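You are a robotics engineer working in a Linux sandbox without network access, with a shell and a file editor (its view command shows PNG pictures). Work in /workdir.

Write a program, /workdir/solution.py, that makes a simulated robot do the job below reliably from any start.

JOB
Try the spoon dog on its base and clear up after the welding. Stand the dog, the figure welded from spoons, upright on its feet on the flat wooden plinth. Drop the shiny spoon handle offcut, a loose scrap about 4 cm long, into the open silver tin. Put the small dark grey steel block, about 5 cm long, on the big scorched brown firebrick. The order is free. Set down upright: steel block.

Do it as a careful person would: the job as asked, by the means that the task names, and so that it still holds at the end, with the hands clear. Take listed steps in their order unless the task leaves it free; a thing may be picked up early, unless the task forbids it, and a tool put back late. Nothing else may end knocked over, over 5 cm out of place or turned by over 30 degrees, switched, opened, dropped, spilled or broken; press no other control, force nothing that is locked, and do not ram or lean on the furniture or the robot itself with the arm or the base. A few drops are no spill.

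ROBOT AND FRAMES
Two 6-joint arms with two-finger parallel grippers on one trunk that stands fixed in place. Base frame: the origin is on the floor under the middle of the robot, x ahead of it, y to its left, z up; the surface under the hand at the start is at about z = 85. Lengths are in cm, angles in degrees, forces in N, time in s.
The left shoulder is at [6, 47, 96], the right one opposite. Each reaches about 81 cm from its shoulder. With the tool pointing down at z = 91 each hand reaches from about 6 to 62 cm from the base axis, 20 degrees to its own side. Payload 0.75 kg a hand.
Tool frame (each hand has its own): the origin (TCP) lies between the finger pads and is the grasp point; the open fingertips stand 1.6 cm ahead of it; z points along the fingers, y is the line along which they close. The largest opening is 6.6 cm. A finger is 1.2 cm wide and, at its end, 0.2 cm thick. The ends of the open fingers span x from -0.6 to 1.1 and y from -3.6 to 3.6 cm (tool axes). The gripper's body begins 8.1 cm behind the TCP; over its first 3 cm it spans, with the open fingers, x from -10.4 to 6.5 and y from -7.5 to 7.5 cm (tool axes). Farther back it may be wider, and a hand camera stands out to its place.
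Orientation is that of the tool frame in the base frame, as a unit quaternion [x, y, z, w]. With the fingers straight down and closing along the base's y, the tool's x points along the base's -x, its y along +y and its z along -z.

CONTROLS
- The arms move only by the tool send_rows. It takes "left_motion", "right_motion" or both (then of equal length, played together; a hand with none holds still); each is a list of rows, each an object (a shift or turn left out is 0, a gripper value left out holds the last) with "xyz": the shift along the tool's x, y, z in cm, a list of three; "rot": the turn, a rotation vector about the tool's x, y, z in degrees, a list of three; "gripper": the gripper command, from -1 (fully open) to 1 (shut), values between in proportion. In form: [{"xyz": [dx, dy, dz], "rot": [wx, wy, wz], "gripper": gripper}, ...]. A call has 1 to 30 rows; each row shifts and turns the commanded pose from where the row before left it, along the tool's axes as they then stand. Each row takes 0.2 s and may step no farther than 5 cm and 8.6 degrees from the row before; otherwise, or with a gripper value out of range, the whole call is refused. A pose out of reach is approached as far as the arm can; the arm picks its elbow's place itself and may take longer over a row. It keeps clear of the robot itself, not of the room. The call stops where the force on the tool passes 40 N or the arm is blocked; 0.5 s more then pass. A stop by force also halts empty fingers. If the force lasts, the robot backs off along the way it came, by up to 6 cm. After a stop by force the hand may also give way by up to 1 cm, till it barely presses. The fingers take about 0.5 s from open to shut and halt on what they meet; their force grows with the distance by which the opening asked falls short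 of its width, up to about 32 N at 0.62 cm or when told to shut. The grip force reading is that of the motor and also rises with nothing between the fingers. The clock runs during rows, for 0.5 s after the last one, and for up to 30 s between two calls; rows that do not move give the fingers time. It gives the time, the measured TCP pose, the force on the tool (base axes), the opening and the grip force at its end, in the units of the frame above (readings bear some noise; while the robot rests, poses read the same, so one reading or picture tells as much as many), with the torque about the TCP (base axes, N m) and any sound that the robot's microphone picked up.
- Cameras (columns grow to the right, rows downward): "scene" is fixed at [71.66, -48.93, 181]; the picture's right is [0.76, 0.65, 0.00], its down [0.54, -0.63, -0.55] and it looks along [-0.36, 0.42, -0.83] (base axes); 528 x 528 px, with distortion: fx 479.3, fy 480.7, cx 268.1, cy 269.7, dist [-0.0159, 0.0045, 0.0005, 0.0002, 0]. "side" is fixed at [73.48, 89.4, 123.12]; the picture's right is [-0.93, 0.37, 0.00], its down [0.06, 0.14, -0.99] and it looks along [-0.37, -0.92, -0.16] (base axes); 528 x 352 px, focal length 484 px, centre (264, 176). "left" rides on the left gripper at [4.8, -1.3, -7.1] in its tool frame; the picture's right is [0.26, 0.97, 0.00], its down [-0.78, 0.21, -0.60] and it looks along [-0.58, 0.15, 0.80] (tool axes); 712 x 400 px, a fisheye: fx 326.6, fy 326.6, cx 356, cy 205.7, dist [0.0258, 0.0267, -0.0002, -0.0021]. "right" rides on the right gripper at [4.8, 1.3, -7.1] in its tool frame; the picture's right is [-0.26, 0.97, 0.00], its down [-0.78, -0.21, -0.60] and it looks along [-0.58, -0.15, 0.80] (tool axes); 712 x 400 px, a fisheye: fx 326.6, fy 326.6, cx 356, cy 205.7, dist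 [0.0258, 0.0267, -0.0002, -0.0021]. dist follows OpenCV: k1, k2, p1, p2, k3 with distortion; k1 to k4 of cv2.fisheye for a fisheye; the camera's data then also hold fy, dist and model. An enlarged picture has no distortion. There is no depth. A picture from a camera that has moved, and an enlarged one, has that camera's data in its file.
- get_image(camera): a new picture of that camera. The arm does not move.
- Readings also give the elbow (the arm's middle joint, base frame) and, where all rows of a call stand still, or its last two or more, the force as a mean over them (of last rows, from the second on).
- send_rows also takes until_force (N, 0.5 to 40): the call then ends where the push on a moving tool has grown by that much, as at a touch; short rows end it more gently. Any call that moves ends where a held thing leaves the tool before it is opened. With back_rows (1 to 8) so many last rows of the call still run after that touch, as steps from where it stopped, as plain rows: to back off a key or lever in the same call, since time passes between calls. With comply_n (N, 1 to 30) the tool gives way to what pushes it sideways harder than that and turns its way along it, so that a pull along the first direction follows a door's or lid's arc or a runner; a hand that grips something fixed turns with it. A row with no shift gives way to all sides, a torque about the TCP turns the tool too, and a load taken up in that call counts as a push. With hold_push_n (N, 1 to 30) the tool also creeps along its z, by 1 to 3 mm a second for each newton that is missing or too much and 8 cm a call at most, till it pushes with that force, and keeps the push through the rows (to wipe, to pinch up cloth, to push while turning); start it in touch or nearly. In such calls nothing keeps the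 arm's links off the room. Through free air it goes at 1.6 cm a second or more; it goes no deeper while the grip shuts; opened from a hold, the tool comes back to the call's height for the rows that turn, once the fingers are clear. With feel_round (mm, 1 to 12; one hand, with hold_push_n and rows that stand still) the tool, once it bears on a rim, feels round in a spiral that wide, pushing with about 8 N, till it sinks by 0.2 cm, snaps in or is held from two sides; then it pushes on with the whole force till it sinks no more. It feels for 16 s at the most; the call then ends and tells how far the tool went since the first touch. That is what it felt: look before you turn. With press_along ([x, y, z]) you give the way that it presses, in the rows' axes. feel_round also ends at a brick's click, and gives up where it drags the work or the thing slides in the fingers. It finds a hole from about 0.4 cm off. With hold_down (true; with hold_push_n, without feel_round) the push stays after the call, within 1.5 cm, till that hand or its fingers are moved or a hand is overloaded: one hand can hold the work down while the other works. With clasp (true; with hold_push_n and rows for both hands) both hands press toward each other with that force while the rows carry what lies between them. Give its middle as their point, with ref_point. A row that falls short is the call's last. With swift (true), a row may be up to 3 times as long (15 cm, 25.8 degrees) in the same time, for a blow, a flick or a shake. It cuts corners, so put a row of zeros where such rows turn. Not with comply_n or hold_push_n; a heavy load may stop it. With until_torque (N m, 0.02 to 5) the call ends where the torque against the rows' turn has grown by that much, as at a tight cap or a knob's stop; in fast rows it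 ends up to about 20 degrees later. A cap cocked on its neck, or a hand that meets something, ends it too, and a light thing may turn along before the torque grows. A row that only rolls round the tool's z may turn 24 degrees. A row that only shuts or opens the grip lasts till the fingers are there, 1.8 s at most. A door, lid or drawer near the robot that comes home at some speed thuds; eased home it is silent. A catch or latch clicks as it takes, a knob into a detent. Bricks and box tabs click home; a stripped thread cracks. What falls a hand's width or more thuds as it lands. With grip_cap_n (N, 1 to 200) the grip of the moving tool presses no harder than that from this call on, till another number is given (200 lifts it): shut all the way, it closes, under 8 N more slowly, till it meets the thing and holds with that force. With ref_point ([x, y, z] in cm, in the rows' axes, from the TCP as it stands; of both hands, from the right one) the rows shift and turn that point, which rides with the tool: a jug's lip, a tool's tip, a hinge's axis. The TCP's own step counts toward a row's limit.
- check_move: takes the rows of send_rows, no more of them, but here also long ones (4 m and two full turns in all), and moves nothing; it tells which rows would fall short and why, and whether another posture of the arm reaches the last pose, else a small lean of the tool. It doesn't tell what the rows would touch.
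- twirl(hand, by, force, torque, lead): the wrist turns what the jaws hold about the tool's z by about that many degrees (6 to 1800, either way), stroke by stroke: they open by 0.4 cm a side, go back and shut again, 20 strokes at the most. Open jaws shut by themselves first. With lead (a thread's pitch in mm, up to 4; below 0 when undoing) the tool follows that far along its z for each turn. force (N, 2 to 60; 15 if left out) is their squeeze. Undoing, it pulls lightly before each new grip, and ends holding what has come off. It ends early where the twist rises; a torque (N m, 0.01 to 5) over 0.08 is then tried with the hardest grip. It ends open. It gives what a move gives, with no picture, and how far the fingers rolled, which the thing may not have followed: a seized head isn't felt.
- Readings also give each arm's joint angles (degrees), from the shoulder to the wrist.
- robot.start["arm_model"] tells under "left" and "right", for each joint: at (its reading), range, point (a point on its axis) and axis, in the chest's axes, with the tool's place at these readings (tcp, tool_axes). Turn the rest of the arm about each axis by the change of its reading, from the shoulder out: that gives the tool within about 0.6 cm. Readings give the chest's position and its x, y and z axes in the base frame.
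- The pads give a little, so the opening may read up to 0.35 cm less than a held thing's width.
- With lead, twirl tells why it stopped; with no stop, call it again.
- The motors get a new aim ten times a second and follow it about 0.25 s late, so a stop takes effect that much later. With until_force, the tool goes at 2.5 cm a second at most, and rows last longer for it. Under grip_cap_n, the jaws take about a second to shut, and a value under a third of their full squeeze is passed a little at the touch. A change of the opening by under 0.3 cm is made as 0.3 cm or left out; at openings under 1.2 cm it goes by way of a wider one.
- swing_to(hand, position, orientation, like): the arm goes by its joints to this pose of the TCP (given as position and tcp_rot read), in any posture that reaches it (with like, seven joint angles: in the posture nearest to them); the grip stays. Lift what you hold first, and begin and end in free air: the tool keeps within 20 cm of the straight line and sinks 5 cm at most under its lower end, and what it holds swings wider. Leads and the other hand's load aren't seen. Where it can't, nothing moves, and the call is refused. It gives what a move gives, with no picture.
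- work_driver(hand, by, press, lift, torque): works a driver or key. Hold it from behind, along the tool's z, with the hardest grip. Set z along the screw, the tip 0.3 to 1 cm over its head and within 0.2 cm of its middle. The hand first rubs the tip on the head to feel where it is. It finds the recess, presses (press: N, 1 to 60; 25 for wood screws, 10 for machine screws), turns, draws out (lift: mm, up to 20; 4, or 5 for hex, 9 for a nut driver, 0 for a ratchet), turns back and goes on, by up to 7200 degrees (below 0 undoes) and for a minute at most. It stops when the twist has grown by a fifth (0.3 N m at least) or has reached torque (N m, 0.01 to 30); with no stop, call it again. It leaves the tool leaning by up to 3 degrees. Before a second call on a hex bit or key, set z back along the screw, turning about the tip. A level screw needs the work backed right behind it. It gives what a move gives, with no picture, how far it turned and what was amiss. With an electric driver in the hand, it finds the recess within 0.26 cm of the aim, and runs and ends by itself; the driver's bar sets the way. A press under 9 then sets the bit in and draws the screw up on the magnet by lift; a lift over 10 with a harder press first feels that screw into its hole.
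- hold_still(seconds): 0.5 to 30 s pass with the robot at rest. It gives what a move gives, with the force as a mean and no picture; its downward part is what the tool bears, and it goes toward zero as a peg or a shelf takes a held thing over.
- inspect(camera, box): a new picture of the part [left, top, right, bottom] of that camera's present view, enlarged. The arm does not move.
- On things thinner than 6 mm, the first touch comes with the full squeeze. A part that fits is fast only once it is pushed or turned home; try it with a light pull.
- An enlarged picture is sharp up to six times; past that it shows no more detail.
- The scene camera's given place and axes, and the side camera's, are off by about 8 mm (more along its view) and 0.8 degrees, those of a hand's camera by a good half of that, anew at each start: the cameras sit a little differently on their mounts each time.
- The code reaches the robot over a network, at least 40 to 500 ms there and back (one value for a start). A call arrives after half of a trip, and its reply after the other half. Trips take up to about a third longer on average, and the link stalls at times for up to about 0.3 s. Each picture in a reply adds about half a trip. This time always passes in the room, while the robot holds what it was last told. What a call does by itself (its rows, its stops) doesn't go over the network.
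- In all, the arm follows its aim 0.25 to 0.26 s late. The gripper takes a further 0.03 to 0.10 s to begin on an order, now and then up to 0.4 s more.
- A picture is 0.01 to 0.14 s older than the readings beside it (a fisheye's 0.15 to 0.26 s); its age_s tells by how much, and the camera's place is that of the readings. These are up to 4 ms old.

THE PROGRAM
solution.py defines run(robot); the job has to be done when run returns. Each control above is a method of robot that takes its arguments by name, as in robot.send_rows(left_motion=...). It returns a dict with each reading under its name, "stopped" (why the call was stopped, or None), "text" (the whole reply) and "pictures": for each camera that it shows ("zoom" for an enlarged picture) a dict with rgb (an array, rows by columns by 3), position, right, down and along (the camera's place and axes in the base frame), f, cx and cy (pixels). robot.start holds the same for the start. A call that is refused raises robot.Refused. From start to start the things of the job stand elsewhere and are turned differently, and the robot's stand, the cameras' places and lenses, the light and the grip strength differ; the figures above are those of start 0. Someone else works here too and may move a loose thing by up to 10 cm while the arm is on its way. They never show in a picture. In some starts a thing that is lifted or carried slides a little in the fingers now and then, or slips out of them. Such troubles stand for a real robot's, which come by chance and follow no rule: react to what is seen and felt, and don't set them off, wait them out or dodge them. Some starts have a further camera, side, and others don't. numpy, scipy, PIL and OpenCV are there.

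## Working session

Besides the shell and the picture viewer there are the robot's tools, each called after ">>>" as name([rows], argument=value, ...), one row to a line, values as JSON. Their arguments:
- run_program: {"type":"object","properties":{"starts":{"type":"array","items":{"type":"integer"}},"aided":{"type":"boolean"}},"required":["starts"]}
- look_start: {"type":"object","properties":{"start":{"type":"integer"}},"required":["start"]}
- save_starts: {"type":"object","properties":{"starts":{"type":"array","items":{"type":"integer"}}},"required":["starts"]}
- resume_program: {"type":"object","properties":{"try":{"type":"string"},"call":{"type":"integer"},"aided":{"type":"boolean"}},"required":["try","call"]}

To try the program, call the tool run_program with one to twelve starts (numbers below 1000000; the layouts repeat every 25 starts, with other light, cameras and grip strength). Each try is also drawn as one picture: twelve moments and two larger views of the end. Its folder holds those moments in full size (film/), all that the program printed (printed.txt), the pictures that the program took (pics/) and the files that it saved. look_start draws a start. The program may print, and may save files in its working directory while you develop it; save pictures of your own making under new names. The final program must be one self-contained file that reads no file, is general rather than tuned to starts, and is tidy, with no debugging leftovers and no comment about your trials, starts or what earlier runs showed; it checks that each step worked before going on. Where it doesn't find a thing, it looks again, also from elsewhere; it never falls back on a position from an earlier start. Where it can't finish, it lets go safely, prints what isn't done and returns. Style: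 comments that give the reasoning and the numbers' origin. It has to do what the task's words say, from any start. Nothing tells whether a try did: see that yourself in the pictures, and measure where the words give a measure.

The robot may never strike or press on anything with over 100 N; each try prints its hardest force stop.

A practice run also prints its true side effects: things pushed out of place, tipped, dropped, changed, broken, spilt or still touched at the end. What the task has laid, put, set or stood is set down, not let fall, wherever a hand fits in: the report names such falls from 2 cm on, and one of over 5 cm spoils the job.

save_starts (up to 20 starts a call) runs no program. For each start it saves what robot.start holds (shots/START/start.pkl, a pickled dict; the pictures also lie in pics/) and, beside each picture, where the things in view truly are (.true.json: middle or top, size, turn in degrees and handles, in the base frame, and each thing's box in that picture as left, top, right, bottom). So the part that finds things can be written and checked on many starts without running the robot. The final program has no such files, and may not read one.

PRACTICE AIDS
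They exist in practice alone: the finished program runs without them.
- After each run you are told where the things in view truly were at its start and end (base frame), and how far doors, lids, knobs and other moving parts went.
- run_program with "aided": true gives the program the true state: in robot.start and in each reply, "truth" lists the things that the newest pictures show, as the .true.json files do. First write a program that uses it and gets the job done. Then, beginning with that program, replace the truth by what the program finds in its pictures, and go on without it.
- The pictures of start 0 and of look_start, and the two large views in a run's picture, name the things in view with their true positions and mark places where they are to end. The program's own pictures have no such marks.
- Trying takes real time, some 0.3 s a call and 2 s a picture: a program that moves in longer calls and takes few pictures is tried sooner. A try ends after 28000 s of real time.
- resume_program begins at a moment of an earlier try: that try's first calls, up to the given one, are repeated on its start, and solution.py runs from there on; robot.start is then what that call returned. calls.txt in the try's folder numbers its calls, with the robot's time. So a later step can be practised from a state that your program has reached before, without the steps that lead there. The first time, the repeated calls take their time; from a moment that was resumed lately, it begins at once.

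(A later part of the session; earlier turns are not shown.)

```bash
cd /workdir && cat src/c_vision.py
```

```text
# -------------------------------------------------------------------- vision


def faces(view, edges):
    return ((view.eye - edges[:, :3]) * edges[:, 6:]).sum(1) >= 0


def fit_edges(scene, guess, spread, reach, finest=0.06):
    """Adjust the numbers x until the model edges lie on edges in the pictures.

    scene(x) gives pairs of a view and edges. The edge strength is sampled across each
    model edge, up to reach cm away, and a narrowing window picks what counts, so that
    glints and shadows pull little. spread says how far x may be from the guess.
    """
    guess, spread = np.asarray(guess, float), np.asarray(spread, float)
    x = guess.copy()
    for span in np.geomspace(reach, max(4 * finest, reach / 4), 3):
        across = np.linspace(-span, span, 41 if span < 0.6 else 61)
        nudged = [scene(x + 1e-3 * e) for e in np.eye(len(x))]
        slopes, strengths = [], []
        for k, (view, edges) in enumerate(scene(x)):
            uv = view.project(edges[:, :3])
            along = unit(view.project(edges[:, :3] + 0.01 * edges[:, 3:6]) - uv)
            normal = along[:, ::-1] * [-1, 1]
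            per_cm = view.focal[0] / np.linalg.norm(edges[:, :3] - view.eye, axis=1)
            slopes.append(np.stack([((n[k][0].project(n[k][1][:, :3]) - uv) * normal).sum(1) / per_cm / 1e-3
                                    for n in nudged], 1))
            spots = uv[:, None] + normal[:, None] * (across * per_cm[:, None])[..., None]
            step = sum(view.sample(view.tone, spots + (a * along + normal)[:, None])
                       - view.sample(view.tone, spots + (a * along - normal)[:, None]) for a in (-2, 0, 2))
            step = np.linalg.norm(step, axis=-1) / 3
            # A step of 0.12 (12 %) stands clear of grain and mottle; more adds little.
            strength = step ** 2 / (step ** 2 + 0.12 ** 2) * np.sqrt(step + 0.05)
            strengths.append(strength * view.shows(spots) * faces(view, edges)[:, None])
        J, strength, change = np.vstack(slopes), np.vstack(strengths), np.zeros(len(x))
        for width in np.geomspace(span / 2, max(finest, span / 8), 12):
            window = np.exp(-0.5 * ((across - (J @ change)[:, None]) / width) ** 2)
            pull = window * strength
            support = pull.sum(1) / window.sum(1).clip(1e-6)
            aim = (pull * across).sum(1) / pull.sum(1).clip(1e-9)
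            weight = support / (support + 0.03) / (2 * width) ** 2
            change = np.linalg.solve(J.T @ (J * weight[:, None]) + np.diag(spread ** -2.0),
                                     J.T @ (weight * aim) + (guess - x) / spread ** 2)
        x = x + change
    return x


def edge_field(tone, faint=0.12):
    """Edge strength (0 to 1) as a complex number at twice the angle of the edge's normal."""
    slope = cv2.Sobel(tone, cv2.CV_32F, 1, 0, scale=0.25) + 1j * cv2.Sobel(tone, cv2.CV_32F, 0, 1, scale=0.25)
    square = (slope * slope).sum(2)
    return (square / (np.abs(square) + faint ** 2)).astype(np.complex64)


def quality(name, tone):
    if name == "dark":
        return -tone[..., 0]
    if name == "warm":
        return np.ascontiguousarray(tone[..., 1])
    return cv2.GaussianBlur(np.abs(edge_field(tone, 0.25)), (0, 0), 1.5)


def search(shape, views, floor, spots, count):
    """The likeliest poses of a shape that stands at height floor, on one of the spots.

    The pictures are redrawn as seen from straight above at each height at which the
    shape has level edges; there every place and heading can be scored by shifting.
    The spots are points 1 cm apart.
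    """
    cell, low = shape.cell, spots[:, :2].min(0) - 0.5
    pad = int((shape.radius + 3) / cell)
    size = ((spots[:, :2].max(0) + 0.5 - low) / cell).astype(int) + 1
    xs, ys = (low[k] + cell * np.arange(-pad, size[k] + pad) for k in (0, 1))
    grid = np.stack(np.broadcast_arrays(xs, ys[:, None], floor), -1)

    near = cKDTree(spots[:, :2]).query(grid[..., :2], p=np.inf, distance_upper_bound=0.6)[0] < 1

    def from_above(z, measure):
        total, weight = 0, np.zeros(grid.shape[:2], np.float32)
        for view in views:
            uv = view.project(grid + z * Z)
            shown = cv2.erode(view.shows(uv).astype(np.uint8), np.ones((3, 3))) > 0
            if shown.any():
                values = measure(view.sample(view.tone, uv))
                if not np.iscomplexobj(values):  # each camera has its own brightness and cast
                    values = values - np.median(values[shown & near] if (shown & near).any() else values[shown])
                total, weight = total + values * shown, weight + shown
        return total / np.maximum(weight, 1)

    def gathered(fields, points):
        total = np.zeros(size[::-1], np.float32)
        for field, (i, j) in zip(fields, np.round(points[:, :2] / cell).astype(int) + pad):
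            total += field[j:j + size[1], i:i + size[0]]
        return total / len(points)

    edges = shape.edges[np.abs(shape.edges[:, 5]) < 0.65]
    levels = np.round(edges[:, 2] / (2.5 * cell))
    responses = {}
    for level in set(levels):
        field = from_above(edges[levels == level, 2].mean(), edge_field)
        responses[level] = [cv2.GaussianBlur(-(field * np.exp(-1j * k * np.pi / 4)).real.astype(np.float32),
                                             (0, 0), 0.8) for k in range(8)]
    if shape.cue:
        name, contrast, lowest = shape.cue
        # A solid covers its own footprint at every height; beside it, one height shows past it.
        cover = np.tanh(np.minimum(*(from_above(z, lambda tone: quality(name, tone))
                                     for z in (lowest, shape.height))) / contrast)
        inner, outer = (border(shape.footprint, 0, k * cell, 6 * cell) for k in (-3, 4))

    best, best_turn = np.full(size[::-1], -1.0), np.zeros(size[::-1])
    sight = views[-1].eye - spots.mean(0)
    for angle in np.arange(*shape.headings, np.degrees(2 * cell / shape.radius)):
        T = pose(axes=turn(Z, angle))
        E = carried(T, edges)
        shown = E[:, 6:] @ sight >= 0
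        ways = np.round(np.arctan2(E[:, 4], E[:, 3]) * 8 / np.pi).astype(int) % 8
        score = gathered([responses[level][k] for level, k in zip(levels[shown], ways[shown])], E[shown])
        if shape.cue:
            score += 0.7 * (gathered([cover] * len(inner), apply(T, inner))
                            - gathered([cover] * len(outer), apply(T, outer)))
        best_turn[score > best] = angle
        best = np.maximum(best, score)
    best[~near[pad:-pad, pad:-pad]] = -2
    found = []
    for _ in range(count):
        j, i = np.unravel_index(best.argmax(), best.shape)
        found.append(pose((low[0] + i * cell, low[1] + j * cell, floor), turn(Z, best_turn[j, i])))
        cv2.circle(best, (int(i), int(j)), 8, -2.0, -1)
    return found


def score(shape, views, T):
    """How well the pictures show the shape at the pose T: about 0 for not at all, 1 at best."""
    edges, total, seen = carried(T, shape.edges), 0.0, 0.0
    for view in views:
        uv = view.project(edges[:, :3])
        shown = view.shows(uv) & faces(view, edges)
        if shown.sum() < 5:
            continue
        # The picture is judged at about the coarseness of the shape's own grid.
        per_cell = shape.cell * view.focal[0] / np.linalg.norm(T[:3, 3] - view.eye)
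        shrink = 2 ** min(0, np.round(3 * np.log2(1.5 / per_cell)) / 3)
        if shrink not in view.shrunk:
            tone = cv2.resize(view.tone, None, fx=shrink, fy=shrink, interpolation=cv2.INTER_AREA)
            view.shrunk[shrink] = tone, edge_field(tone)[..., None].view(np.float32)
        tone, field = view.shrunk[shrink]

        def agreement(E):
            at = view.project(E[..., :3])
            along = unit(view.project(E[..., :3] + 0.01 * E[..., 3:6]) - at) @ [1, 1j]
            return -(view.sample(field, (at + 0.5) * shrink - 0.5) @ [1, 1j] * along.conj() ** 2).real

        value = agreement(edges)[shown].mean()
        if shape.cue:
            name, contrast, lowest = shape.cue
            corners = shape.parts[0][shape.parts[0][:, 2] >= lowest]
            hull = cv2.convexHull(view.project(apply(T, corners)).astype(np.float32))[:, 0]
            rims = [border(hull, 0, k * per_cell, 2 * per_cell)[:, :2] for k in (-2, 5)]
            rims = [rim[view.shows(rim)] for rim in rims]
            if all(len(rim) for rim in rims):
                on, off = (view.sample(quality(name, tone), (rim + 0.5) * shrink - 0.5) for rim in rims)
                value = (value + 0.7 * np.tanh(2 * (on[:, None] - off) / contrast).mean()) / 1.7
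        if shape.beyond:
            runs = np.array([carried(T, run) for run in shape.beyond])
            ends = (agreement(runs) * view.shows(view.project(runs[..., :3]))).mean(1).reshape(2, -1).max(1)
            value -= 0.5 * (ends - 0.3).clip(0).mean()
        share = shown.sum() / faces(view, edges).sum()
        total, seen = total + value * share, seen + share
    return total / max(seen, 0.7)  # what is mostly hidden cannot score in full


def settle(shape, views, T, spread=(1, 1, 0.03, 1e-3, 1e-3, 0.2), reach=None):
    """The pose near T that fits the pictures best; by default the thing stays level."""
    x = fit_edges(lambda x: [(view, carried(twisted(T, x), shape.edges)) for view in views],
                  np.zeros(6), spread, reach or 3 * shape.cell)
    return twisted(T, x)


class Bench:
    """The welding plate and the bench round it, as a map of their stains and scratches.

    The fixed camera draws the map. Matching a hand picture with it tells where that
    hand really is, which the motors' readings do only to a centimetre and some degrees.
    """

    CELL = 0.1

    def __init__(self, plate):
        self.plate = plate
        self.corners = apply(plate, PLATE.parts[0])
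        self.rear = self.corners[:, 0].min() - 0.5  # the bench ends just behind the plate
        self.low = np.array([self.rear, plate[1, 3] - 55])
        xs, ys = (self.low[k] + np.arange(0, extent, self.CELL) for k, extent in enumerate((62, 110)))
        self.grid = np.stack(np.broadcast_arrays(xs, ys[:, None], 0.0), -1)
        self.grid[..., 2] = self.height(self.grid)
        self.marks = self.known = None

    def height(self, points):
        return np.where(depth_in(self.corners, points) > 0, PLATE_TOP, BENCH)

    def texture(self, view, grid):
        """Marks between 1 and 6 mm in size as seen from above, and where they are seen."""
        uv = view.project(grid)
        shown = view.shows(uv).astype(np.float32)
        grey = view.sample(view.tone, uv)[..., 0] * shown
        fine, coarse = (cv2.GaussianBlur(grey, (0, 0), s) / cv2.GaussianBlur(shown, (0, 0), s).clip(1e-3)
                        for s in (0.8, 6))
        return np.tanh((fine - coarse) / 0.12) * shown, shown

    def draw(self, views):
        marks, shown = np.sum([self.texture(view, self.grid) for view in views], 0)
        self.marks, self.known = marks / shown.clip(1), shown.clip(0, 1)

    def matches(self, view, half, reach):
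        """Points of the map, the pixels at which the view shows them, and how alike they look."""
        h, r = int(half / self.CELL), int(reach / self.CELL)
        foot = ((view.eye[:2] - self.low) / self.CELL).astype(int)
        span = int(min(1.6 * (view.eye[2] - PLATE_TOP) + 8, 45) / self.CELL)  # beyond, the view is too flat
        window = tuple(slice(max(0, c - span), max(1, c + span)) for c in foot[::-1])
        grid, marks, known = self.grid[window], self.marks[window], self.known[window]
        seen, shown = (np.pad(a, r) for a in self.texture(view, grid))
        seen += np.random.default_rng(0).normal(0, 0.01, seen.shape).astype(np.float32)  # no flat patch may match
        found = []
        for i in range(h, marks.shape[0] - h, h):
            for j in range(h, marks.shape[1] - h, h):
                patch, area = np.s_[i - h:i + h + 1, j - h:j + h + 1], np.s_[i - h:i + h + 2 * r + 1, j - h:j + h + 2 * r + 1]
                if known[patch].mean() < 0.75 or shown[area].mean() < 0.5:
                    continue
                m = cv2.matchTemplate(seen[area], marks[patch], cv2.TM_CCOEFF_NORMED)
                _, top, _, (u, v) = cv2.minMaxLoc(m)
                if top > 0.35 and 0 < u < 2 * r and 0 < v < 2 * r:
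                    shift = [at - r + (b - a) / (4 * top - 2 * a - 2 * b + 1e-9)
                             for at, a, b in ((u, m[v, u - 1], m[v, u + 1]), (v, m[v - 1, u], m[v + 1, u]))]
                    found.append(np.r_[grid[i, j], grid[i, j] + np.r_[shift, 0] * self.CELL, top])
        found = np.array(found).reshape(-1, 7)
        return found[:, :3], view.project(found[:, 3:6]), found[:, 6]

    def locate(self, view, mount, tool, doubt):
        """The tool's true pose and its covariance, from a guess with covariance doubt; or None."""
        def camera(x):
            return view.at(twisted(tool, x) @ mount)

        x, prior, dice = np.zeros(6), np.linalg.inv(doubt), np.random.default_rng(0)
        wide = np.clip(4 * np.sqrt(doubt[0, 0] + doubt[1, 1] + 25 ** 2 * np.trace(doubt[3:, 3:])), 2, 7)
        for half, reach, slack in ((2.0, wide, 0.4), (1.6, 1.5, 0.2), (1.3, 0.6, 0.1)):
            points, pixels, alike = self.matches(camera(x), half, reach)
            if len(points) < 8:
                return None
            per_cm = view.focal[0] / np.linalg.norm(points - camera(x).eye, axis=1, keepdims=True)

            def misses(x):
                miss = (camera(x).project(points) - pixels) / per_cm
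                return miss, np.stack([((camera(x + 1e-4 * e).project(points) - pixels) / per_cm - miss) / 1e-4
                                       for e in np.eye(6)], -1)

            if reach == wide:  # many matches are wrong at first: try threes, keep the one most agree with
                miss, J = misses(x)
                trials = []
                for _ in range(500):
                    three = dice.choice(len(points), 3, replace=False, p=alike ** 3 / (alike ** 3).sum())
                    A = J[three].reshape(6, 6) / 0.25
                    trials.append(np.linalg.solve(A.T @ A + prior, -A.T @ miss[three].ravel() / 0.25))
                x = max(trials, key=lambda d: alike @ np.exp(-((miss + J @ d) ** 2).sum(1) / (2 * slack ** 2))
                        - 0.1 * d @ prior @ d)
            for _ in range(8):
                miss, J = misses(x)
                weight = (alike / (1 + (miss ** 2).sum(1) / slack ** 2) / slack) ** 2
                H = np.einsum("n,nai,naj->ij", weight, J, J) + prior
                x = x - np.linalg.solve(H, np.einsum("n,nai,na->i", weight, J, miss) + prior @ x)
        agreeing = (np.linalg.norm(miss, axis=1) < 1.5 * slack).sum()
        self.debug = agreeing, len(points)
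        return (twisted(tool, x), np.linalg.inv(H)) if agreeing >= max(12, 0.4 * len(points)) else None
```

```bash
cd /workdir && cat src/d_arm.py
```

```text
# ---------------------------------------------------------------------- arms
# Link lengths and the elbow's set-off are those of robot.start["arm_model"].

UPPER_ARM, FOREARM, HAND, SET_OFF = 30.58, 30.0, 20.0, 11.23
FULL_GAP = 6.6
TOOL_AXES = np.column_stack([-Z, Y, X])  # the tool's axes in those of the last link
DOWN = np.column_stack([-X, Y, -Z])


def forward(shoulder, q):
    """Tool pose, and a point on and the axis of each joint, at the angles q (degrees)."""
    swing = turn(Z, q[0])
    elbow = shoulder + swing @ turn(Y, q[1] + SET_OFF) @ Z * UPPER_ARM
    fore = swing @ turn(Y, q[1] + q[2] - 90)
    wrist = elbow + fore[:, 0] * FOREARM
    rolled = fore @ turn(X, q[3])
    last = rolled @ turn(Y, q[4]) @ turn(X, q[5])
    points = np.array([shoulder, shoulder, elbow, wrist, wrist, wrist])
    axes = np.array([Z, swing[:, 1], swing[:, 1], fore[:, 0], rolled[:, 1], last[:, 0]])
    return pose(wrist + last[:, 0] * HAND, last @ TOOL_AXES), points, axes


def joint_angles(shoulder, T):
    """The elbow-up posture for a tool pose, or for many; out of reach, the arm is left straight."""
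    d = T[..., :3, 3] - HAND * T[..., :3, 2] - shoulder
    span = np.linalg.norm(d, axis=-1)
    upper, fore = (np.arccos(np.clip((a * a + span * span - b * b) / (2 * a * span), -1, 1))
                   for a, b in ((UPPER_ARM, FOREARM), (FOREARM, UPPER_ARM)))
    swing, lean = np.arctan2(d[..., 1], d[..., 0]), np.arccos(d[..., 2] / span)
    side = np.stack([-np.sin(swing), np.cos(swing), 0 * swing], -1)
    ahead = np.sin(lean + fore)[..., None] * np.cross(side, Z) + np.cos(lean + fore)[..., None] * Z
    M = np.stack([ahead, side, np.cross(ahead, side)], -2) @ T[..., :3, :3] @ TOOL_AXES.T
    q = [swing, lean - upper, upper + fore, np.arctan2(M[..., 1, 0], -M[..., 2, 0]),
         np.arccos(M[..., 0, 0].clip(-1, 1)), np.arctan2(M[..., 0, 1], M[..., 0, 2])]
    return np.degrees(np.stack(q, -1)) + [0, -SET_OFF, SET_OFF, 0, 0, 0]


def joint_twists(shoulder, q):
    """Columns: the tool's twist per radian of each joint."""
    T, points, axes = forward(shoulder, q)
    return np.hstack([np.cross(axes, T[:3, 3] - points), axes]).T


def pointing(azimuth, tilt):
    """Tool axes: fingers down, swung out toward the azimuth by tilt, closing level."""
    return turn(Z, azimuth) @ turn(Y, -tilt) @ DOWN


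class Arm:
    """One arm, moved in the room's frame.

    The tool lies off its readings much as if each joint were read a few degrees wrong.
    Each hand picture that matches the bench measures that error; the offsets of the
    joints, and of the arm's foot in the room, are fitted to those measurements, with most
    weight on the ones made in a like posture.
    """

    OFFSETS = np.r_[np.radians([1.5, 2, 2, 3, 3, 3]), 1.8, 1.8, 0.4]  # their likely size
    # The joints' ranges less a margin. Under 32 degrees the elbow is nearly straight, and
    # under 15 the wrist's two rolls line up and would have to spin.
    LOWEST, HIGHEST = np.array([(-115, 115), (-70, 62), (32, 160), (-160, 160), (15, 119), (-166, 166)]).T
    # Degrees by which each joint stays behind its order, fitted to small moves to and fro and
    # cut by a tenth against overshoot. The shoulder's share, and its sag, grow per cm of reach.
    STICK = np.array([0.1, 0.23, 0.34, 0.12, 0.2, 0.15])
    STICK_MORE, SAG = np.outer([0.0145, 0.033], np.eye(6)[1])

    def __init__(self, robot, side):
        self.robot, self.side, self.sign = robot, side, 1 if side == "left" else -1
        self.shoulder = np.array([6.0, 47.0 * self.sign, 96.0])
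        self.foot = self.shoulder  # the shoulder in the room's frame
        self.home = pose((24, 47 * self.sign, 114), DOWN)
        self.measured = []
        self.ways = np.zeros(6)  # the sense in which each joint last moved
        self.note(robot.start)
        self.order, self.bearing = self.read, None  # bearing: where the tool would be if nothing held it up
        self.mount = self.find_mount(View(robot.start["pictures"][side]))

    def note(self, reply):
        self.read = pose(reply[self.side + "_position"],
                         Rotation.from_quat(reply[self.side + "_tcp_rot"]).as_matrix())
        self.gap, self.squeeze = reply[self.side + "_finger_gap"], reply[self.side + "_grip_force"]

    def find_mount(self, view):
        """The camera's pose in the tool frame. It sits up to 1 cm off; the fingers show how."""
        x, told = np.zeros(6), inverse(self.read) @ view.frame
        for reach, finest in ((1.0, 0.2), (0.4, 0.025)):
            x = fit_edges(lambda x: [(view.at(twisted(told, x)), finger_edges(self.gap))],
                          x, [0.4] * 3 + [0.008] * 3, reach, finest)
        return twisted(told, x)

    def error(self, read):
        """The twist from a read pose to the true one, its covariance, and the fitted offsets."""
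        q = joint_angles(self.shoulder, read)
        H, b = np.diag(self.OFFSETS ** -2.0), np.zeros(9)
        for then, A, twist, doubt in self.measured:
            # Play and sag: a fifth of a degree a joint on the spot, more in other postures.
            loose = np.radians(0.2 + 0.012 * np.linalg.norm(q - then)) * A[:, :6]
            weighted = np.linalg.solve(doubt + loose @ loose.T + 1e-3 * A[:, 6:] @ A[:, 6:].T, A).T
            H, b = H + weighted @ A, b + weighted @ twist
        A, offsets = self.slopes(q), np.linalg.solve(H, b)
        return A @ offsets, A @ np.linalg.solve(H, A.T), offsets

    def slopes(self, q):
        return np.hstack([joint_twists(self.shoulder, q), np.eye(6, 3)])

    @property
    def tool(self):
        return twisted(self.read, self.error(self.read)[0])

    def reading_for(self, T):
        read = T
        for _ in range(3):
            read = twisted(T, -self.error(read)[0])
        return read

    def posture(self, T):
        return joint_angles(self.foot, T)

    def slack(self, T):
        """Degrees left to the nearest joint limit at the tool pose (or poses) T."""
        q = self.posture(T)
        return np.minimum(q - self.LOWEST, self.HIGHEST - q).min(-1)

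    def send(self, rows, **options):
        """Play the rows. Two still rows at the end let the arm, 0.25 s late, come to rest."""
        rows = rows + [{}, {}]
        for first in range(0, len(rows), 30):
            reply = self.robot.send_rows(**{self.side + "_motion": rows[first:first + 30]}, **options)
            self.note(reply)
            self.reply = reply
            if reply["stopped"] or "out of reach" in reply["text"]:
                return False
        return True

    def aim(self, q):
        """The pose to order so that the joints, moving their present ways, stop at the angles q."""
        reach = np.hypot(*(forward(self.shoulder, q)[1][3] - self.shoulder)[:2])
        return forward(self.shoulder, q + self.ways * (self.STICK + reach * self.STICK_MORE) - reach * self.SAG)[0]

    def steps(self, order):
        """The rows that take the ordered pose on to a new one."""
        rows = []
        for step in line(self.order, order, 4.9, 8.4):
            twist, self.order = twist_between(np.eye(4), inverse(self.order) @ step), step
            rows.append({"xyz": twist[:3].tolist(), "rot": np.degrees(twist[3:]).tolist()})
        return rows

    def follow(self, poses, pace=3.0):
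        """Move through the poses at pace cm a row. False if the arm was stopped.

        Rows are steps of the ordered pose. In free air that is ahead of the tool by what the
        joints stick and sag; while the tool bears on something it has to be remembered.
        """
        read, rows = self.bearing if self.bearing is not None else self.read, []
        q = joint_angles(self.shoulder, read)
        self.order, self.bearing = self.aim(q), None
        for T in poses:
            for read in line(read, self.reading_for(T), pace, min(7.0, 2.5 * pace)):
                q, before = joint_angles(self.shoulder, read), q
                self.ways = np.clip(self.ways + (q - before) / 0.04, -1, 1)
                rows += self.steps(self.aim(q))
        return self.send(rows)

    def move(self, T, within=0.3, pace=2.0, tries=4):
        """Go straight to T, and on by what friction in the joints leaves over."""
        for _ in range(tries):
            if not self.follow([T], pace):
                return False
            distance, angle = apart(self.tool, T)
            if distance < within and angle < 8 * within:
                break
        return True

    def press(self, T, force):
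        """Go to T, and sink on from there until the tool bears on something with that force.

        Friction swamps the force readings, but the soft joints are a spring: 14 N a cm at
        45 cm from the shoulder, stiffer nearer in. So the force shows as staying behind.
        """
        depth = max(0.3, force / 14 * (np.hypot(*(T[:3, 3] - self.foot)[:2]) / 45) ** 2)
        for _ in range(3):
            self.follow([shifted(T, -depth * Z)], 0.15)
            self.bearing = self.reading_for(shifted(T, -depth * Z))
            short = self.tool[2, 3] - T[2, 3]
            if short > -0.25 * depth:
                break
            T = shifted(T, short * Z)

    def relax(self):
        """Stop pressing: order the pose that the tool has. Friction then keeps the joints still."""
        self.ways, self.bearing = np.zeros(6), None
        self.send(self.steps(self.aim(joint_angles(self.shoulder, self.read))))

    def open_to(self, gap):
        self.send([{"gripper": float(np.clip(1 - 2 * gap / FULL_GAP, -1, 1))}, {}])

    def shut(self):
        """Shut in one go: orders in small steps leave the grip slack."""
        self.send([{"gripper": 1}, {}])

    @property
    def holding(self):
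        """Empty fingers shut to 0; the thinnest thing, the dog's back, leaves 0.2 cm."""
        return self.gap > 0.1 and self.squeeze > 8

    def look(self, bench):
        """A hand picture, placed in the room."""
        view = View(self.robot.get_image(camera=self.side)["pictures"][self.side]).at(self.mount)
        view = view.without(finger_parts(self.gap), margin=5)
        rows, columns = np.indices(view.open.shape)
        view.open[np.hypot(columns - view.centre[0], rows - view.centre[1]) > 365] = 0  # the lens's dark corners
        twist, doubt, _ = self.error(self.read)
        tool = twisted(self.read, twist)
        found = bench.locate(view, self.mount, tool, doubt + np.diag([0.4] * 3 + [0.02] * 3) ** 2)
        self.debug = tool, found
        if found:
            tool, doubt = found
            q = joint_angles(self.shoulder, self.read)
            self.measured.append((q, self.slopes(q), twist_between(self.read, tool), doubt))
            self.foot = self.shoulder + self.error(self.read)[2][6:]
        return view.at(tool @ self.mount)
```

```bash
cd /workdir && cat src/e_room.py
```

```text
# ---------------------------------------------------------------------- room


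class Trouble(Exception):
    """A step did not work; the text says what was seen or felt."""


CUBE = np.array(list(product((0, 1), repeat=3)))
# The gripper's body as boxes in the tool frame: finger rail, wrist, motor and camera.
BOXES = np.array([(-3.5, -7.5, -11.5, 3.2, 7.5, -8.1), (-3.5, -3.5, -23.5, 3.5, 3.5, -8.1),
                  (-10.5, -2.5, -14, -3, 2.5, -8.1), (3, -3, -10.5, 6.5, 3, -6.4)])
BODY = BOXES[:, None, :3] + CUBE * (BOXES[:, 3:] - BOXES[:, :3])[:, None]
FINGER_FACES = [ConvexHull(part).equations for part in finger_parts(0)[1::2]]
LINK_RADIUS = 4.5
TURRET, TURRET_TOP = 12.0, 106.0  # an arm's foot and turret are 11 cm round and end a little over the shoulder
CEILING = 140.0  # for the wrist; the bench lamp's head hangs at about 145
LIFT = 1.5  # a thing is carried this high over where it is taken and set down


class Room:
    """The arms, the bench and where the things were last seen."""

    def __init__(self, robot):
        self.robot = robot
        self.arms = [Arm(robot, side) for side in ("left", "right")]
        self.overview = View(robot.start["pictures"]["scene"])
        self.correction = np.eye(4)  # of the fixed camera's pose
        self.bench = None
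        self.at = {}
        self.upset = set()  # things that were lost from sight or hand, and may lie any way up

    # ---- seeing

    def robot_parts(self):
        parts = []
        for arm in self.arms:
            tool = arm.tool
            parts += [apply(tool, part) for part in list(BODY) + finger_parts(arm.gap)]
            joints = forward(arm.foot, arm.posture(tool))[1][1:4]
            parts += [np.vstack([p + (2 * CUBE - 1) * 3.5 for p in pair]) for pair in zip(joints, joints[1:])]
        return parts

    def enlarged(self, box):
        view = View(self.robot.inspect(camera="scene", box=[int(b) for b in box])["pictures"]["zoom"])
        return view.at(self.correction @ view.frame).without(self.robot_parts(), margin=6)

    def tiles(self):
        """The bench within the arms' reach, through the fixed camera, about three times enlarged."""
        uv = self.overview.project(filled(rectangle(55, 110) + [50, 0], BENCH, 4))
        size = np.array(self.overview.open.shape[::-1])
        boxes = [np.r_[low, low + 0.36 * size] for low in 0.32 * size * np.indices((3, 3)).reshape(2, -1).T]
        return [self.enlarged(b) for b in boxes if ((uv > b[:2] + 10) & (uv < b[2:] - 10)).all(1).sum() > 3]

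    def close_up(self, point, radius):
        camera = self.overview.at(self.correction @ self.overview.frame)
        size = np.array(camera.open.shape[::-1])
        half = min(radius * camera.focal[0] / np.linalg.norm(point - camera.eye), size.min() / 2)
        middle = np.clip(camera.project(point), half, size - half)
        return self.enlarged(np.r_[middle - half, middle + half])

    def parts(self, shapes):
        return [apply(self.at[shape], part) for shape in shapes if shape in self.at for part in shape.parts]

    def top(self, shape):
        return apply(self.at[shape], shape.outermost)[:, 2].max()

    def floor(self, shape):
        """The height of what a thing lies on."""
        levels = np.unique(self.ground(self.bench.grid[::20, ::20], shape))
        return levels[np.abs(levels - apply(self.at[shape], shape.outermost)[:, 2].min()).argmin()]

    def ground(self, points, shape=None):
        """The height at which a shape would rest at these points."""
        z = self.bench.height(points)
        for slab in (PLINTH, BRICK):
            if slab in self.at and shape not in (PLINTH, BRICK, TIN):
                z = np.where(depth_in(self.parts([slab])[0], points) > 0, self.top(slab), z)
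        return z

    def unhidden(self, views, shape, floor, near):
        """The views less what is tall enough, and near enough to the camera, to hide this thing."""
        taller = self.parts(other for other in self.at
                            if other is not shape and self.top(other) > floor + shape.height - 0.5)
        clear = []
        for view in views:
            far = np.inf if near is None else np.linalg.norm(near[:3, 3] - view.eye) + shape.radius
            sight = view.frame[:3, 2] if near is None else near[:3, 3] - view.eye
            clear.append(view.without(part for part in taller if ((part - view.eye) @ sight > 0).all()
                                      and np.linalg.norm(part - view.eye, axis=1).min() < far))
        return clear

    def seek(self, shape, views, near=None, within=13.0, floors=None):
        """Find a shape in the views, near a pose or anywhere, and note it. True if it is there."""
        spots = self.bench.grid[5::10, 5::10].reshape(-1, 3)
        if near is not None:
            spots = spots[np.hypot(*(spots - near[:3, 3])[:, :2].T) < within]
        elif shape is not TIN:  # the others belong on the plate; farther off lie things much like them
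            spots = spots[depth_in(self.bench.corners, spots) > -8]
        heights = self.ground(spots, shape)
        matches = []
        for floor in floors or np.unique(heights):
            here = spots[np.abs(heights - floor) < 0.3]
            for other in self.at:  # two things cannot stand in one place
                if other not in (shape, DOG) and self.top(other) > floor + 0.5 > self.floor(other):
                    here = here[depth_in(self.parts([other])[0], here) < -0.25 * shape.radius]
            clear = self.unhidden(views, shape, floor, near)
            for frame, look in shape.rests[:None if shape in self.upset else 1] if len(here) else ():
                guesses = search(look, clear, floor, here, 6 + len(here) // 60 if shape.beyond else 5)
                if near is not None and shape.rest(near).look is look:
                    guesses += [T for T in [near @ inverse(frame)] if abs(T[2, 3] - floor) < 0.6]
                # A fallen thing has several rests a few degrees apart.
                spread = (1, 1, 0.03, 1e-3, 1e-3, 0.2) if look is shape else (1, 1, 0.1, 0.04, 0.04, 0.2)
                matches += [(score(look, clear, T), T @ frame)
                            for T in (settle(look, clear, guess, spread) for guess in guesses)]
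        self.debug = sorted(matches, key=lambda match: -match[0])
        believed = []
        for value, T in matches:
            still = near is not None and not changed(shape, near, T)  # which takes less to believe
            if value >= (0.55 if still else 1) * shape.enough:
                believed.append((value + 0.1 * still * shape.enough, T))
        if believed:
            self.at[shape] = max(believed, key=lambda match: match[0])[1]
        return bool(believed)

    def review(self, shapes, views):
        """Look again for those of the things whose places are in view; returns whether each is there."""
        seen = {}
        for shape in sorted(shapes, key=lambda shape: -shape.radius):  # the big ones hide the others
            T, floor = self.at[shape], self.floor(shape)
            # A level outline tells little where it is seen from under 25 degrees above.
            steep = [view for view in views
                     if shape is DOG or unit(view.eye - np.r_[T[:2, 3], self.top(shape)])[2] > 0.42]
            shown = [view.shows(view.project(apply(T, shape.edges[:, :3]))).mean()
                     for view in self.unhidden(steep, shape, floor, T)]
            if max(shown, default=0) > 0.3:
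                seen[shape] = self.seek(shape, steep, T, floors=[floor])
        return seen

    def find_plate(self, views):
        """Find the plate, and by its known height and level correct the fixed camera."""
        anywhere = filled(rectangle(45, 120) + [42, 0], PLATE_TOP, 1.0)
        plinth = search(PLINTH, views, PLATE_TOP, anywhere, 1)[0]
        clear = [view.without([apply(plinth, PLINTH.parts[0])]) for view in views]
        # The holes repeat along the plate; that it carries the plinth tells which is which.
        spots = anywhere[depth_in(PLATE_CORNERS + plinth[:2, 3], anywhere) > 1.5]
        holes = PLATE.edges[np.hypot(*(np.abs(PLATE.edges[:, None, :2] - HOLES)).T).min(0) < 0.9]
        matches = []
        for guess in search(PLATE, clear, PLATE_TOP, spots, 4):
            def corrected(x):
                change = twisted(guess, np.r_[0, 0, x[:3], 0]) @ inverse(guess)
                return change, twisted(guess, np.r_[x[3:5], 0, 0, 0, x[5]])

            def scene(x, edges):
                change, plate = corrected(x)
                return [(view.at(change @ view.frame), carried(plate, edges)) for view in clear]

            spread = [1.5, 0.015, 0.015, 2, 2, 0.05]
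            x = fit_edges(lambda x: scene(x, np.vstack([holes, PLATE.edges[::3]])), np.zeros(6), spread, 1.2, 0.15)
            x = fit_edges(lambda x: scene(x, np.vstack([holes, PLATE.edges[::6]])), x, spread, 0.5)
            change, plate = corrected(x)
            matches.append((score(PLATE, [view.at(change @ view.frame) for view in clear], plate), change, plate))
        best, change, plate = max(matches, key=lambda match: match[0])
        self.debug = sorted(matches, key=lambda match: -match[0])
        if best < PLATE.enough:
            return None
        self.correction, self.bench = change @ self.correction, Bench(plate)
        return [view.at(change @ view.frame) for view in views]

    # ---- keeping clear

    def obstacles(self, but=None):
        """Points of what the robot must not touch, in three sets: the dog, the tin, and the rest."""
        # The earth clamp bites the plate's rear left corner, its lever rising away from it.
        # Beside the plate stand bent spoons up to 12 cm tall; before it, nothing over 5 cm.
        clamp = [(x, y, min(1.8 + 0.3 * (y - 26.6), 6)) for x in (-13.4, -11.6) for y in np.arange(26.6, 46, 1.0)]
        beside = [(x, side * y, 10.5) for x in range(-12, 20, 4) for y in range(40, 64, 4) for side in (-1, 1)]
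        before = [(x, y, 3) for x in range(20, 48, 4) for y in range(-52, 56, 4)]
        bodies = {shape: apply(T, shape.body) for shape, T in self.at.items() if shape is not but}
        dog, tin = (bodies.pop(shape, np.zeros((1, 3))) for shape in (DOG, TIN))
        return dog, tin, np.vstack([apply(self.bench.plate, clamp + beside + before), *bodies.values()])

    def clearance(self, arm, T, gap, point_sets):
        """The arm's least distance from each set of points; all but the fingers count 1 cm fatter."""
        elbow, wrist = forward(arm.foot, arm.posture(T))[1][2:4]
        least = []
        for points in point_sets:
            p = (points - T[:3, 3]) @ T[:3, :3]
            p = p[np.linalg.norm(p + 9 * Z, axis=1) < 22]
            out = np.maximum(BOXES[:, :3] - p[:, None], p[:, None] - BOXES[:, 3:])
            distances = [(np.linalg.norm(out.clip(0), axis=-1) + out.max(-1).clip(None, 0)).min(initial=9) - 1]
            p[:, 1] = np.abs(p[:, 1]) - gap / 2
            distances += [(p @ planes[:, :3].T + planes[:, 3]).max(1).min(initial=9) for planes in FINGER_FACES]
            along = ((points - elbow) @ (wrist - elbow) / FOREARM ** 2).clip(0, 1)
            off_forearm = np.linalg.norm(points - elbow - along[:, None] * (wrist - elbow), axis=1).min()
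            least.append(min(distances + [off_forearm - LINK_RADIUS - 1]))
        # With the last set count the plate, the lamp, and the arm's own turret.
        corners = np.vstack([apply(T, BODY).reshape(-1, 3), wrist - LINK_RADIUS * Z])
        off_turret = np.maximum(np.hypot(*(corners - arm.foot)[:, :2].T) - TURRET, corners[:, 2] - TURRET_TOP).min()
        least[-1] = min(least[-1], corners[:, 2].min() - PLATE_TOP - 1, CEILING - wrist[2], off_turret)
        return np.array(least)

    def hazards(self, arm, T, gap, held, grip):
        """For many tool poses: the distances from the three sets of obstacles, and a load's risk."""
        wrist, q = T[:, :3, 3] - HAND * T[:, :3, 2], np.radians(arm.posture(T) + [0, SET_OFF, 0, 0, 0, 0]).T
        elbow = arm.foot + UPPER_ARM * np.c_[np.sin(q[1]) * np.cos(q[0]), np.sin(q[1]) * np.sin(q[0]), np.cos(q[1])]
        balls = hand_balls(gap)
        if held:  # a load may pass 1 cm closer than the hand, for it is carried slowly
            load = apply(inverse(grip), held.outermost)
            balls = np.vstack([np.c_[load, np.full(len(load), -1)], balls])
        hand = balls[:, :3] @ T[:, :3, :3].transpose(0, 2, 1) + T[:, None, :3, 3]
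        centres = np.hstack([hand, np.linspace(wrist, elbow, 8, axis=1)])
        radii = np.r_[balls[:, 3], np.full(8, LINK_RADIUS + 1)]
        dog, tin, low = (nearness(points, centres, r).min(1)
                         for points, r in zip(self.obstacles(held), (radii.clip(0), radii.clip(0), radii)))
        above = centres[..., 2] - self.ground(centres)
        off_turret = np.maximum(np.linalg.norm((hand - arm.foot)[..., :2], axis=-1) - TURRET, hand[..., 2] - TURRET_TOP)
        low = np.minimum.reduce([low, (above - radii).min(1), CEILING - wrist[:, 2], (off_turret - balls[:, 3] + 3).min(1)])
        if not held:
            return (dog, tin, low), 0
        # What slips tumbles the farther the higher it falls, and must not go over the bench's edge.
        fall, inside = above[:, :len(load)].min(1), centres[:, :len(load), 0].mean(1) - self.bench.rear
        return (dog, tin, low), 0.4 * fall + 2 * (3 + 0.7 * fall - inside).clip(0)

    def route(self, arm, A, B, gap, held=None, grip=None):
        """The cost and the poses of the safest way from A to B; infinity and None if there is none.

        The ways tried are a few spines, each bent sideways and up over a lattice. The soft arm
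        strays by up to 2.5 cm, so it keeps about twice that from the dog and the tin where it can.
        """
        if held:
            feet = apply(A @ inverse(grip), held.outermost)
            A = shifted(A, max(0, LIFT - (feet[:, 2] - self.ground(feet)).min()) * Z)
        found = [(np.inf, None)]
        for spine in spines(arm, A, B, level=held in (DOG, BLOCK)):
            nodes, ends = lattice(arm, spine)
            T = nodes.reshape(-1, 4, 4)
            usable = np.flatnonzero(arm.slack(T) > min(*arm.slack(T[ends]), 0) - 4)
            rooms, danger = self.hazards(arm, T[usable], gap, held, grip)
            away = np.linalg.norm(T[usable, None, :3, 3] - T[ends, :3, 3], axis=-1)
            for room, wanted, weight in zip(rooms, (6, 4.5, 3.2), (40, 24, 16)):
                # Near the two ends the way may be as tight as they are.
                least = np.minimum(1.5, (room[np.searchsorted(usable, ends)] - 0.5 + 0.2 * away).min(1))
                danger = danger + np.where(room < least, np.inf, weight * (1 - room / wanted).clip(0) ** 2)
            risk = np.full(len(T), np.inf)
            risk[usable] = danger
            found.append(cheapest_path(arm, nodes, risk, ends))
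        self.debug = [round(f[0]) if f[1] else None for f in found[1:]]
        return cheapest(found)[0]

    def travel(self, arm, B, held=None, grip=None):
        """Go to B by a clear way, with the other arm out of it; slowly with a load. False if stopped."""
        if B is not arm.home:
            self.park(other for other in self.arms if other is not arm)
        _, way = self.route(arm, arm.tool, B, arm.gap, held, grip)
        if way is None:
            raise Trouble(f"the {arm.side} arm has no clear way")
        return arm.follow(way, 1.5 if held else 3.0)

    def go(self, arm, B):
        """Take an empty hand to B; after a stop the way is planned anew."""
        if not any(self.travel(arm, B) for _ in range(2)):
            raise Trouble(f"the {arm.side} arm is stopped on its way")

    def park(self, arms):
        for arm in arms:
            if apart(arm.tool, arm.home)[0] > 6:
                self.go(arm, arm.home)


def changed(shape, A, B):
    """Whether two poses of a thing differ by more than its finding can be off."""
    shift = apply(A, shape.body.mean(0)) - apply(B, shape.body.mean(0))
    return np.linalg.norm(shift) > 1.2 or shape.rest(A) is not shape.rest(B)


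def cheapest(options):
    return sorted(options, key=lambda option: option[0])


def hand_balls(gap):
    """The hand as balls (x, y, z, radius) in the tool frame, about 1 cm fatter than it is."""
    balls = [(0.4 + 0.08 * z, side * (gap / 2 + 0.5 - 0.25 * z), z, 1.3 - 0.33 * z)
             for z in (1.2, 0, -1.5, -3.3, -5.8) for side in (-1, 1)]
    for low, high in BOXES.reshape(-1, 2, 3):
        counts = np.ceil((high - low) / 3.9).astype(int)
        cell = (high - low) / counts
        balls += [(*(low + cell * (np.array(index) + 0.5)), np.linalg.norm(cell) / 2) for index in np.ndindex(*counts)]
    return np.array(balls)


def nearness(points, centres, radii):
    """The balls' distances from the nearest of the points, or 6 where that is more."""
    distances = np.full(centres.shape[:-1], np.inf)
    near = centres[..., 2] - radii < points[:, 2].max() + 6
    distances[near] = cKDTree(points).query(centres[near], distance_upper_bound=6 + radii.max())[0]
    return np.minimum(distances - radii, 6)


def spines(arm, A, B, level):
    """Plain ways from A to B: straight, turning early, evenly or late; or by the joints."""
    distance, angle = apart(A, B)
    twist, (first, last) = twist_between(A, B), arm.posture(np.array([A, B]))
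    for start, share in ((0, 1), (0, 0.5), (0.5, 0.5)) if angle > 30 else ((0, 1),):
        s = np.linspace(0, 1, 2 + int(max(distance / 2.5, angle / share / 9)))
        turned = ((s - start) / share).clip(0, 1)
        yield np.array([twisted(A, np.r_[a * twist[:3], b * twist[3:]]) for a, b in zip(s, turned)])
    if not level and distance + angle > 20:
        count = 2 + int(max(distance / 2.5, np.abs(last - first).max() / 7))
        yield np.array([A] + [forward(arm.foot, q)[0] for q in np.linspace(first, last, count)[1:-1]] + [B])


def lattice(arm, spine):
    """The spine's poses at several offsets to its side and heights, and the indices of its ends."""
    (A, B), offsets = spine[[0, -1], :3, 3], np.arange(-15, 15.1, 2.5)
    heights = min(A[2], B[2]) + np.r_[0:6, 6:18:2, 18:40:3]
    heights = np.sort(np.r_[heights[(heights < 124) & (np.abs(heights - max(A[2], B[2])) > 0.4)], max(A[2], B[2])])
    nodes = np.tile(spine[:, None, None], (1, len(offsets), len(heights), 1, 1))
    nodes[..., :3, 3] += offsets[:, None, None] * unit(np.cross(B - A, Z))
    nodes[..., 2, 3] = heights
    nodes = reachable(arm, nodes)
    ends = [(k, len(offsets) // 2, np.abs(heights - spine[k, 2, 3]).argmin()) for k in (0, len(spine) - 1)]
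    for end in ends:
        nodes[end] = spine[end[0]]
    return nodes, np.ravel_multi_index(np.transpose(ends), nodes.shape[:3])


def cheapest_path(arm, nodes, risk, ends):
    """The cost and the poses of the way through a lattice on which length times risk is least."""
    T = nodes.reshape(-1, 4, 4)
    q, index = arm.posture(T), np.pad(np.arange(len(T)).reshape(nodes.shape[:3]), 1, constant_values=-1)
    pairs = np.vstack([np.c_[index.ravel(), np.roll(index, step, (0, 1, 2)).ravel()]
                       for step in product((0, -1), (-1, 0, 1), (-1, 0, 1)) if any(step)])
    i, j = pairs[(pairs >= 0).all(1) & np.isfinite(risk[pairs]).all(1)].T
    turning = np.abs(q[i] - q[j]).max(1)
    length = np.hypot(np.linalg.norm(T[i, :3, 3] - T[j, :3, 3], axis=1), turning / 5) + 0.01
    calm = turning < 18  # or the wrist would have to spin
    graph = csr_matrix(((length * (1 + (risk[i] + risk[j]) / 2))[calm], (i[calm], j[calm])), (len(T), len(T)))
    costs, before = dijkstra(graph, indices=ends[0], return_predecessors=True)
    if np.isinf(costs[ends[1]]):
        return np.inf, None
    path = [ends[1]]
    while path[0] != ends[0]:
        path.insert(0, before[path[0]])
    way = T[path]
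    way[1:-1, :3, 3] = (way[:-2, :3, 3] + 4 * way[1:-1, :3, 3] + way[2:, :3, 3]) / 6  # round the corners
    return costs[ends[1]], list(way)


def reachable(arm, T):
    """The tool pose (or poses) T, drawn level toward the shoulder as far as leaves the elbow bent."""
    wrist = T[..., :3, 3] - HAND * T[..., :3, 2] - arm.foot
    excess = np.linalg.norm(wrist[..., :2], axis=-1) - np.sqrt(np.maximum(59.5 ** 2 - wrist[..., 2] ** 2, 1))
    T = T.copy()
    T[..., :3, 3] -= np.maximum(excess, 0)[..., None] * unit(wrist * [1, 1, 0])
    return T
```

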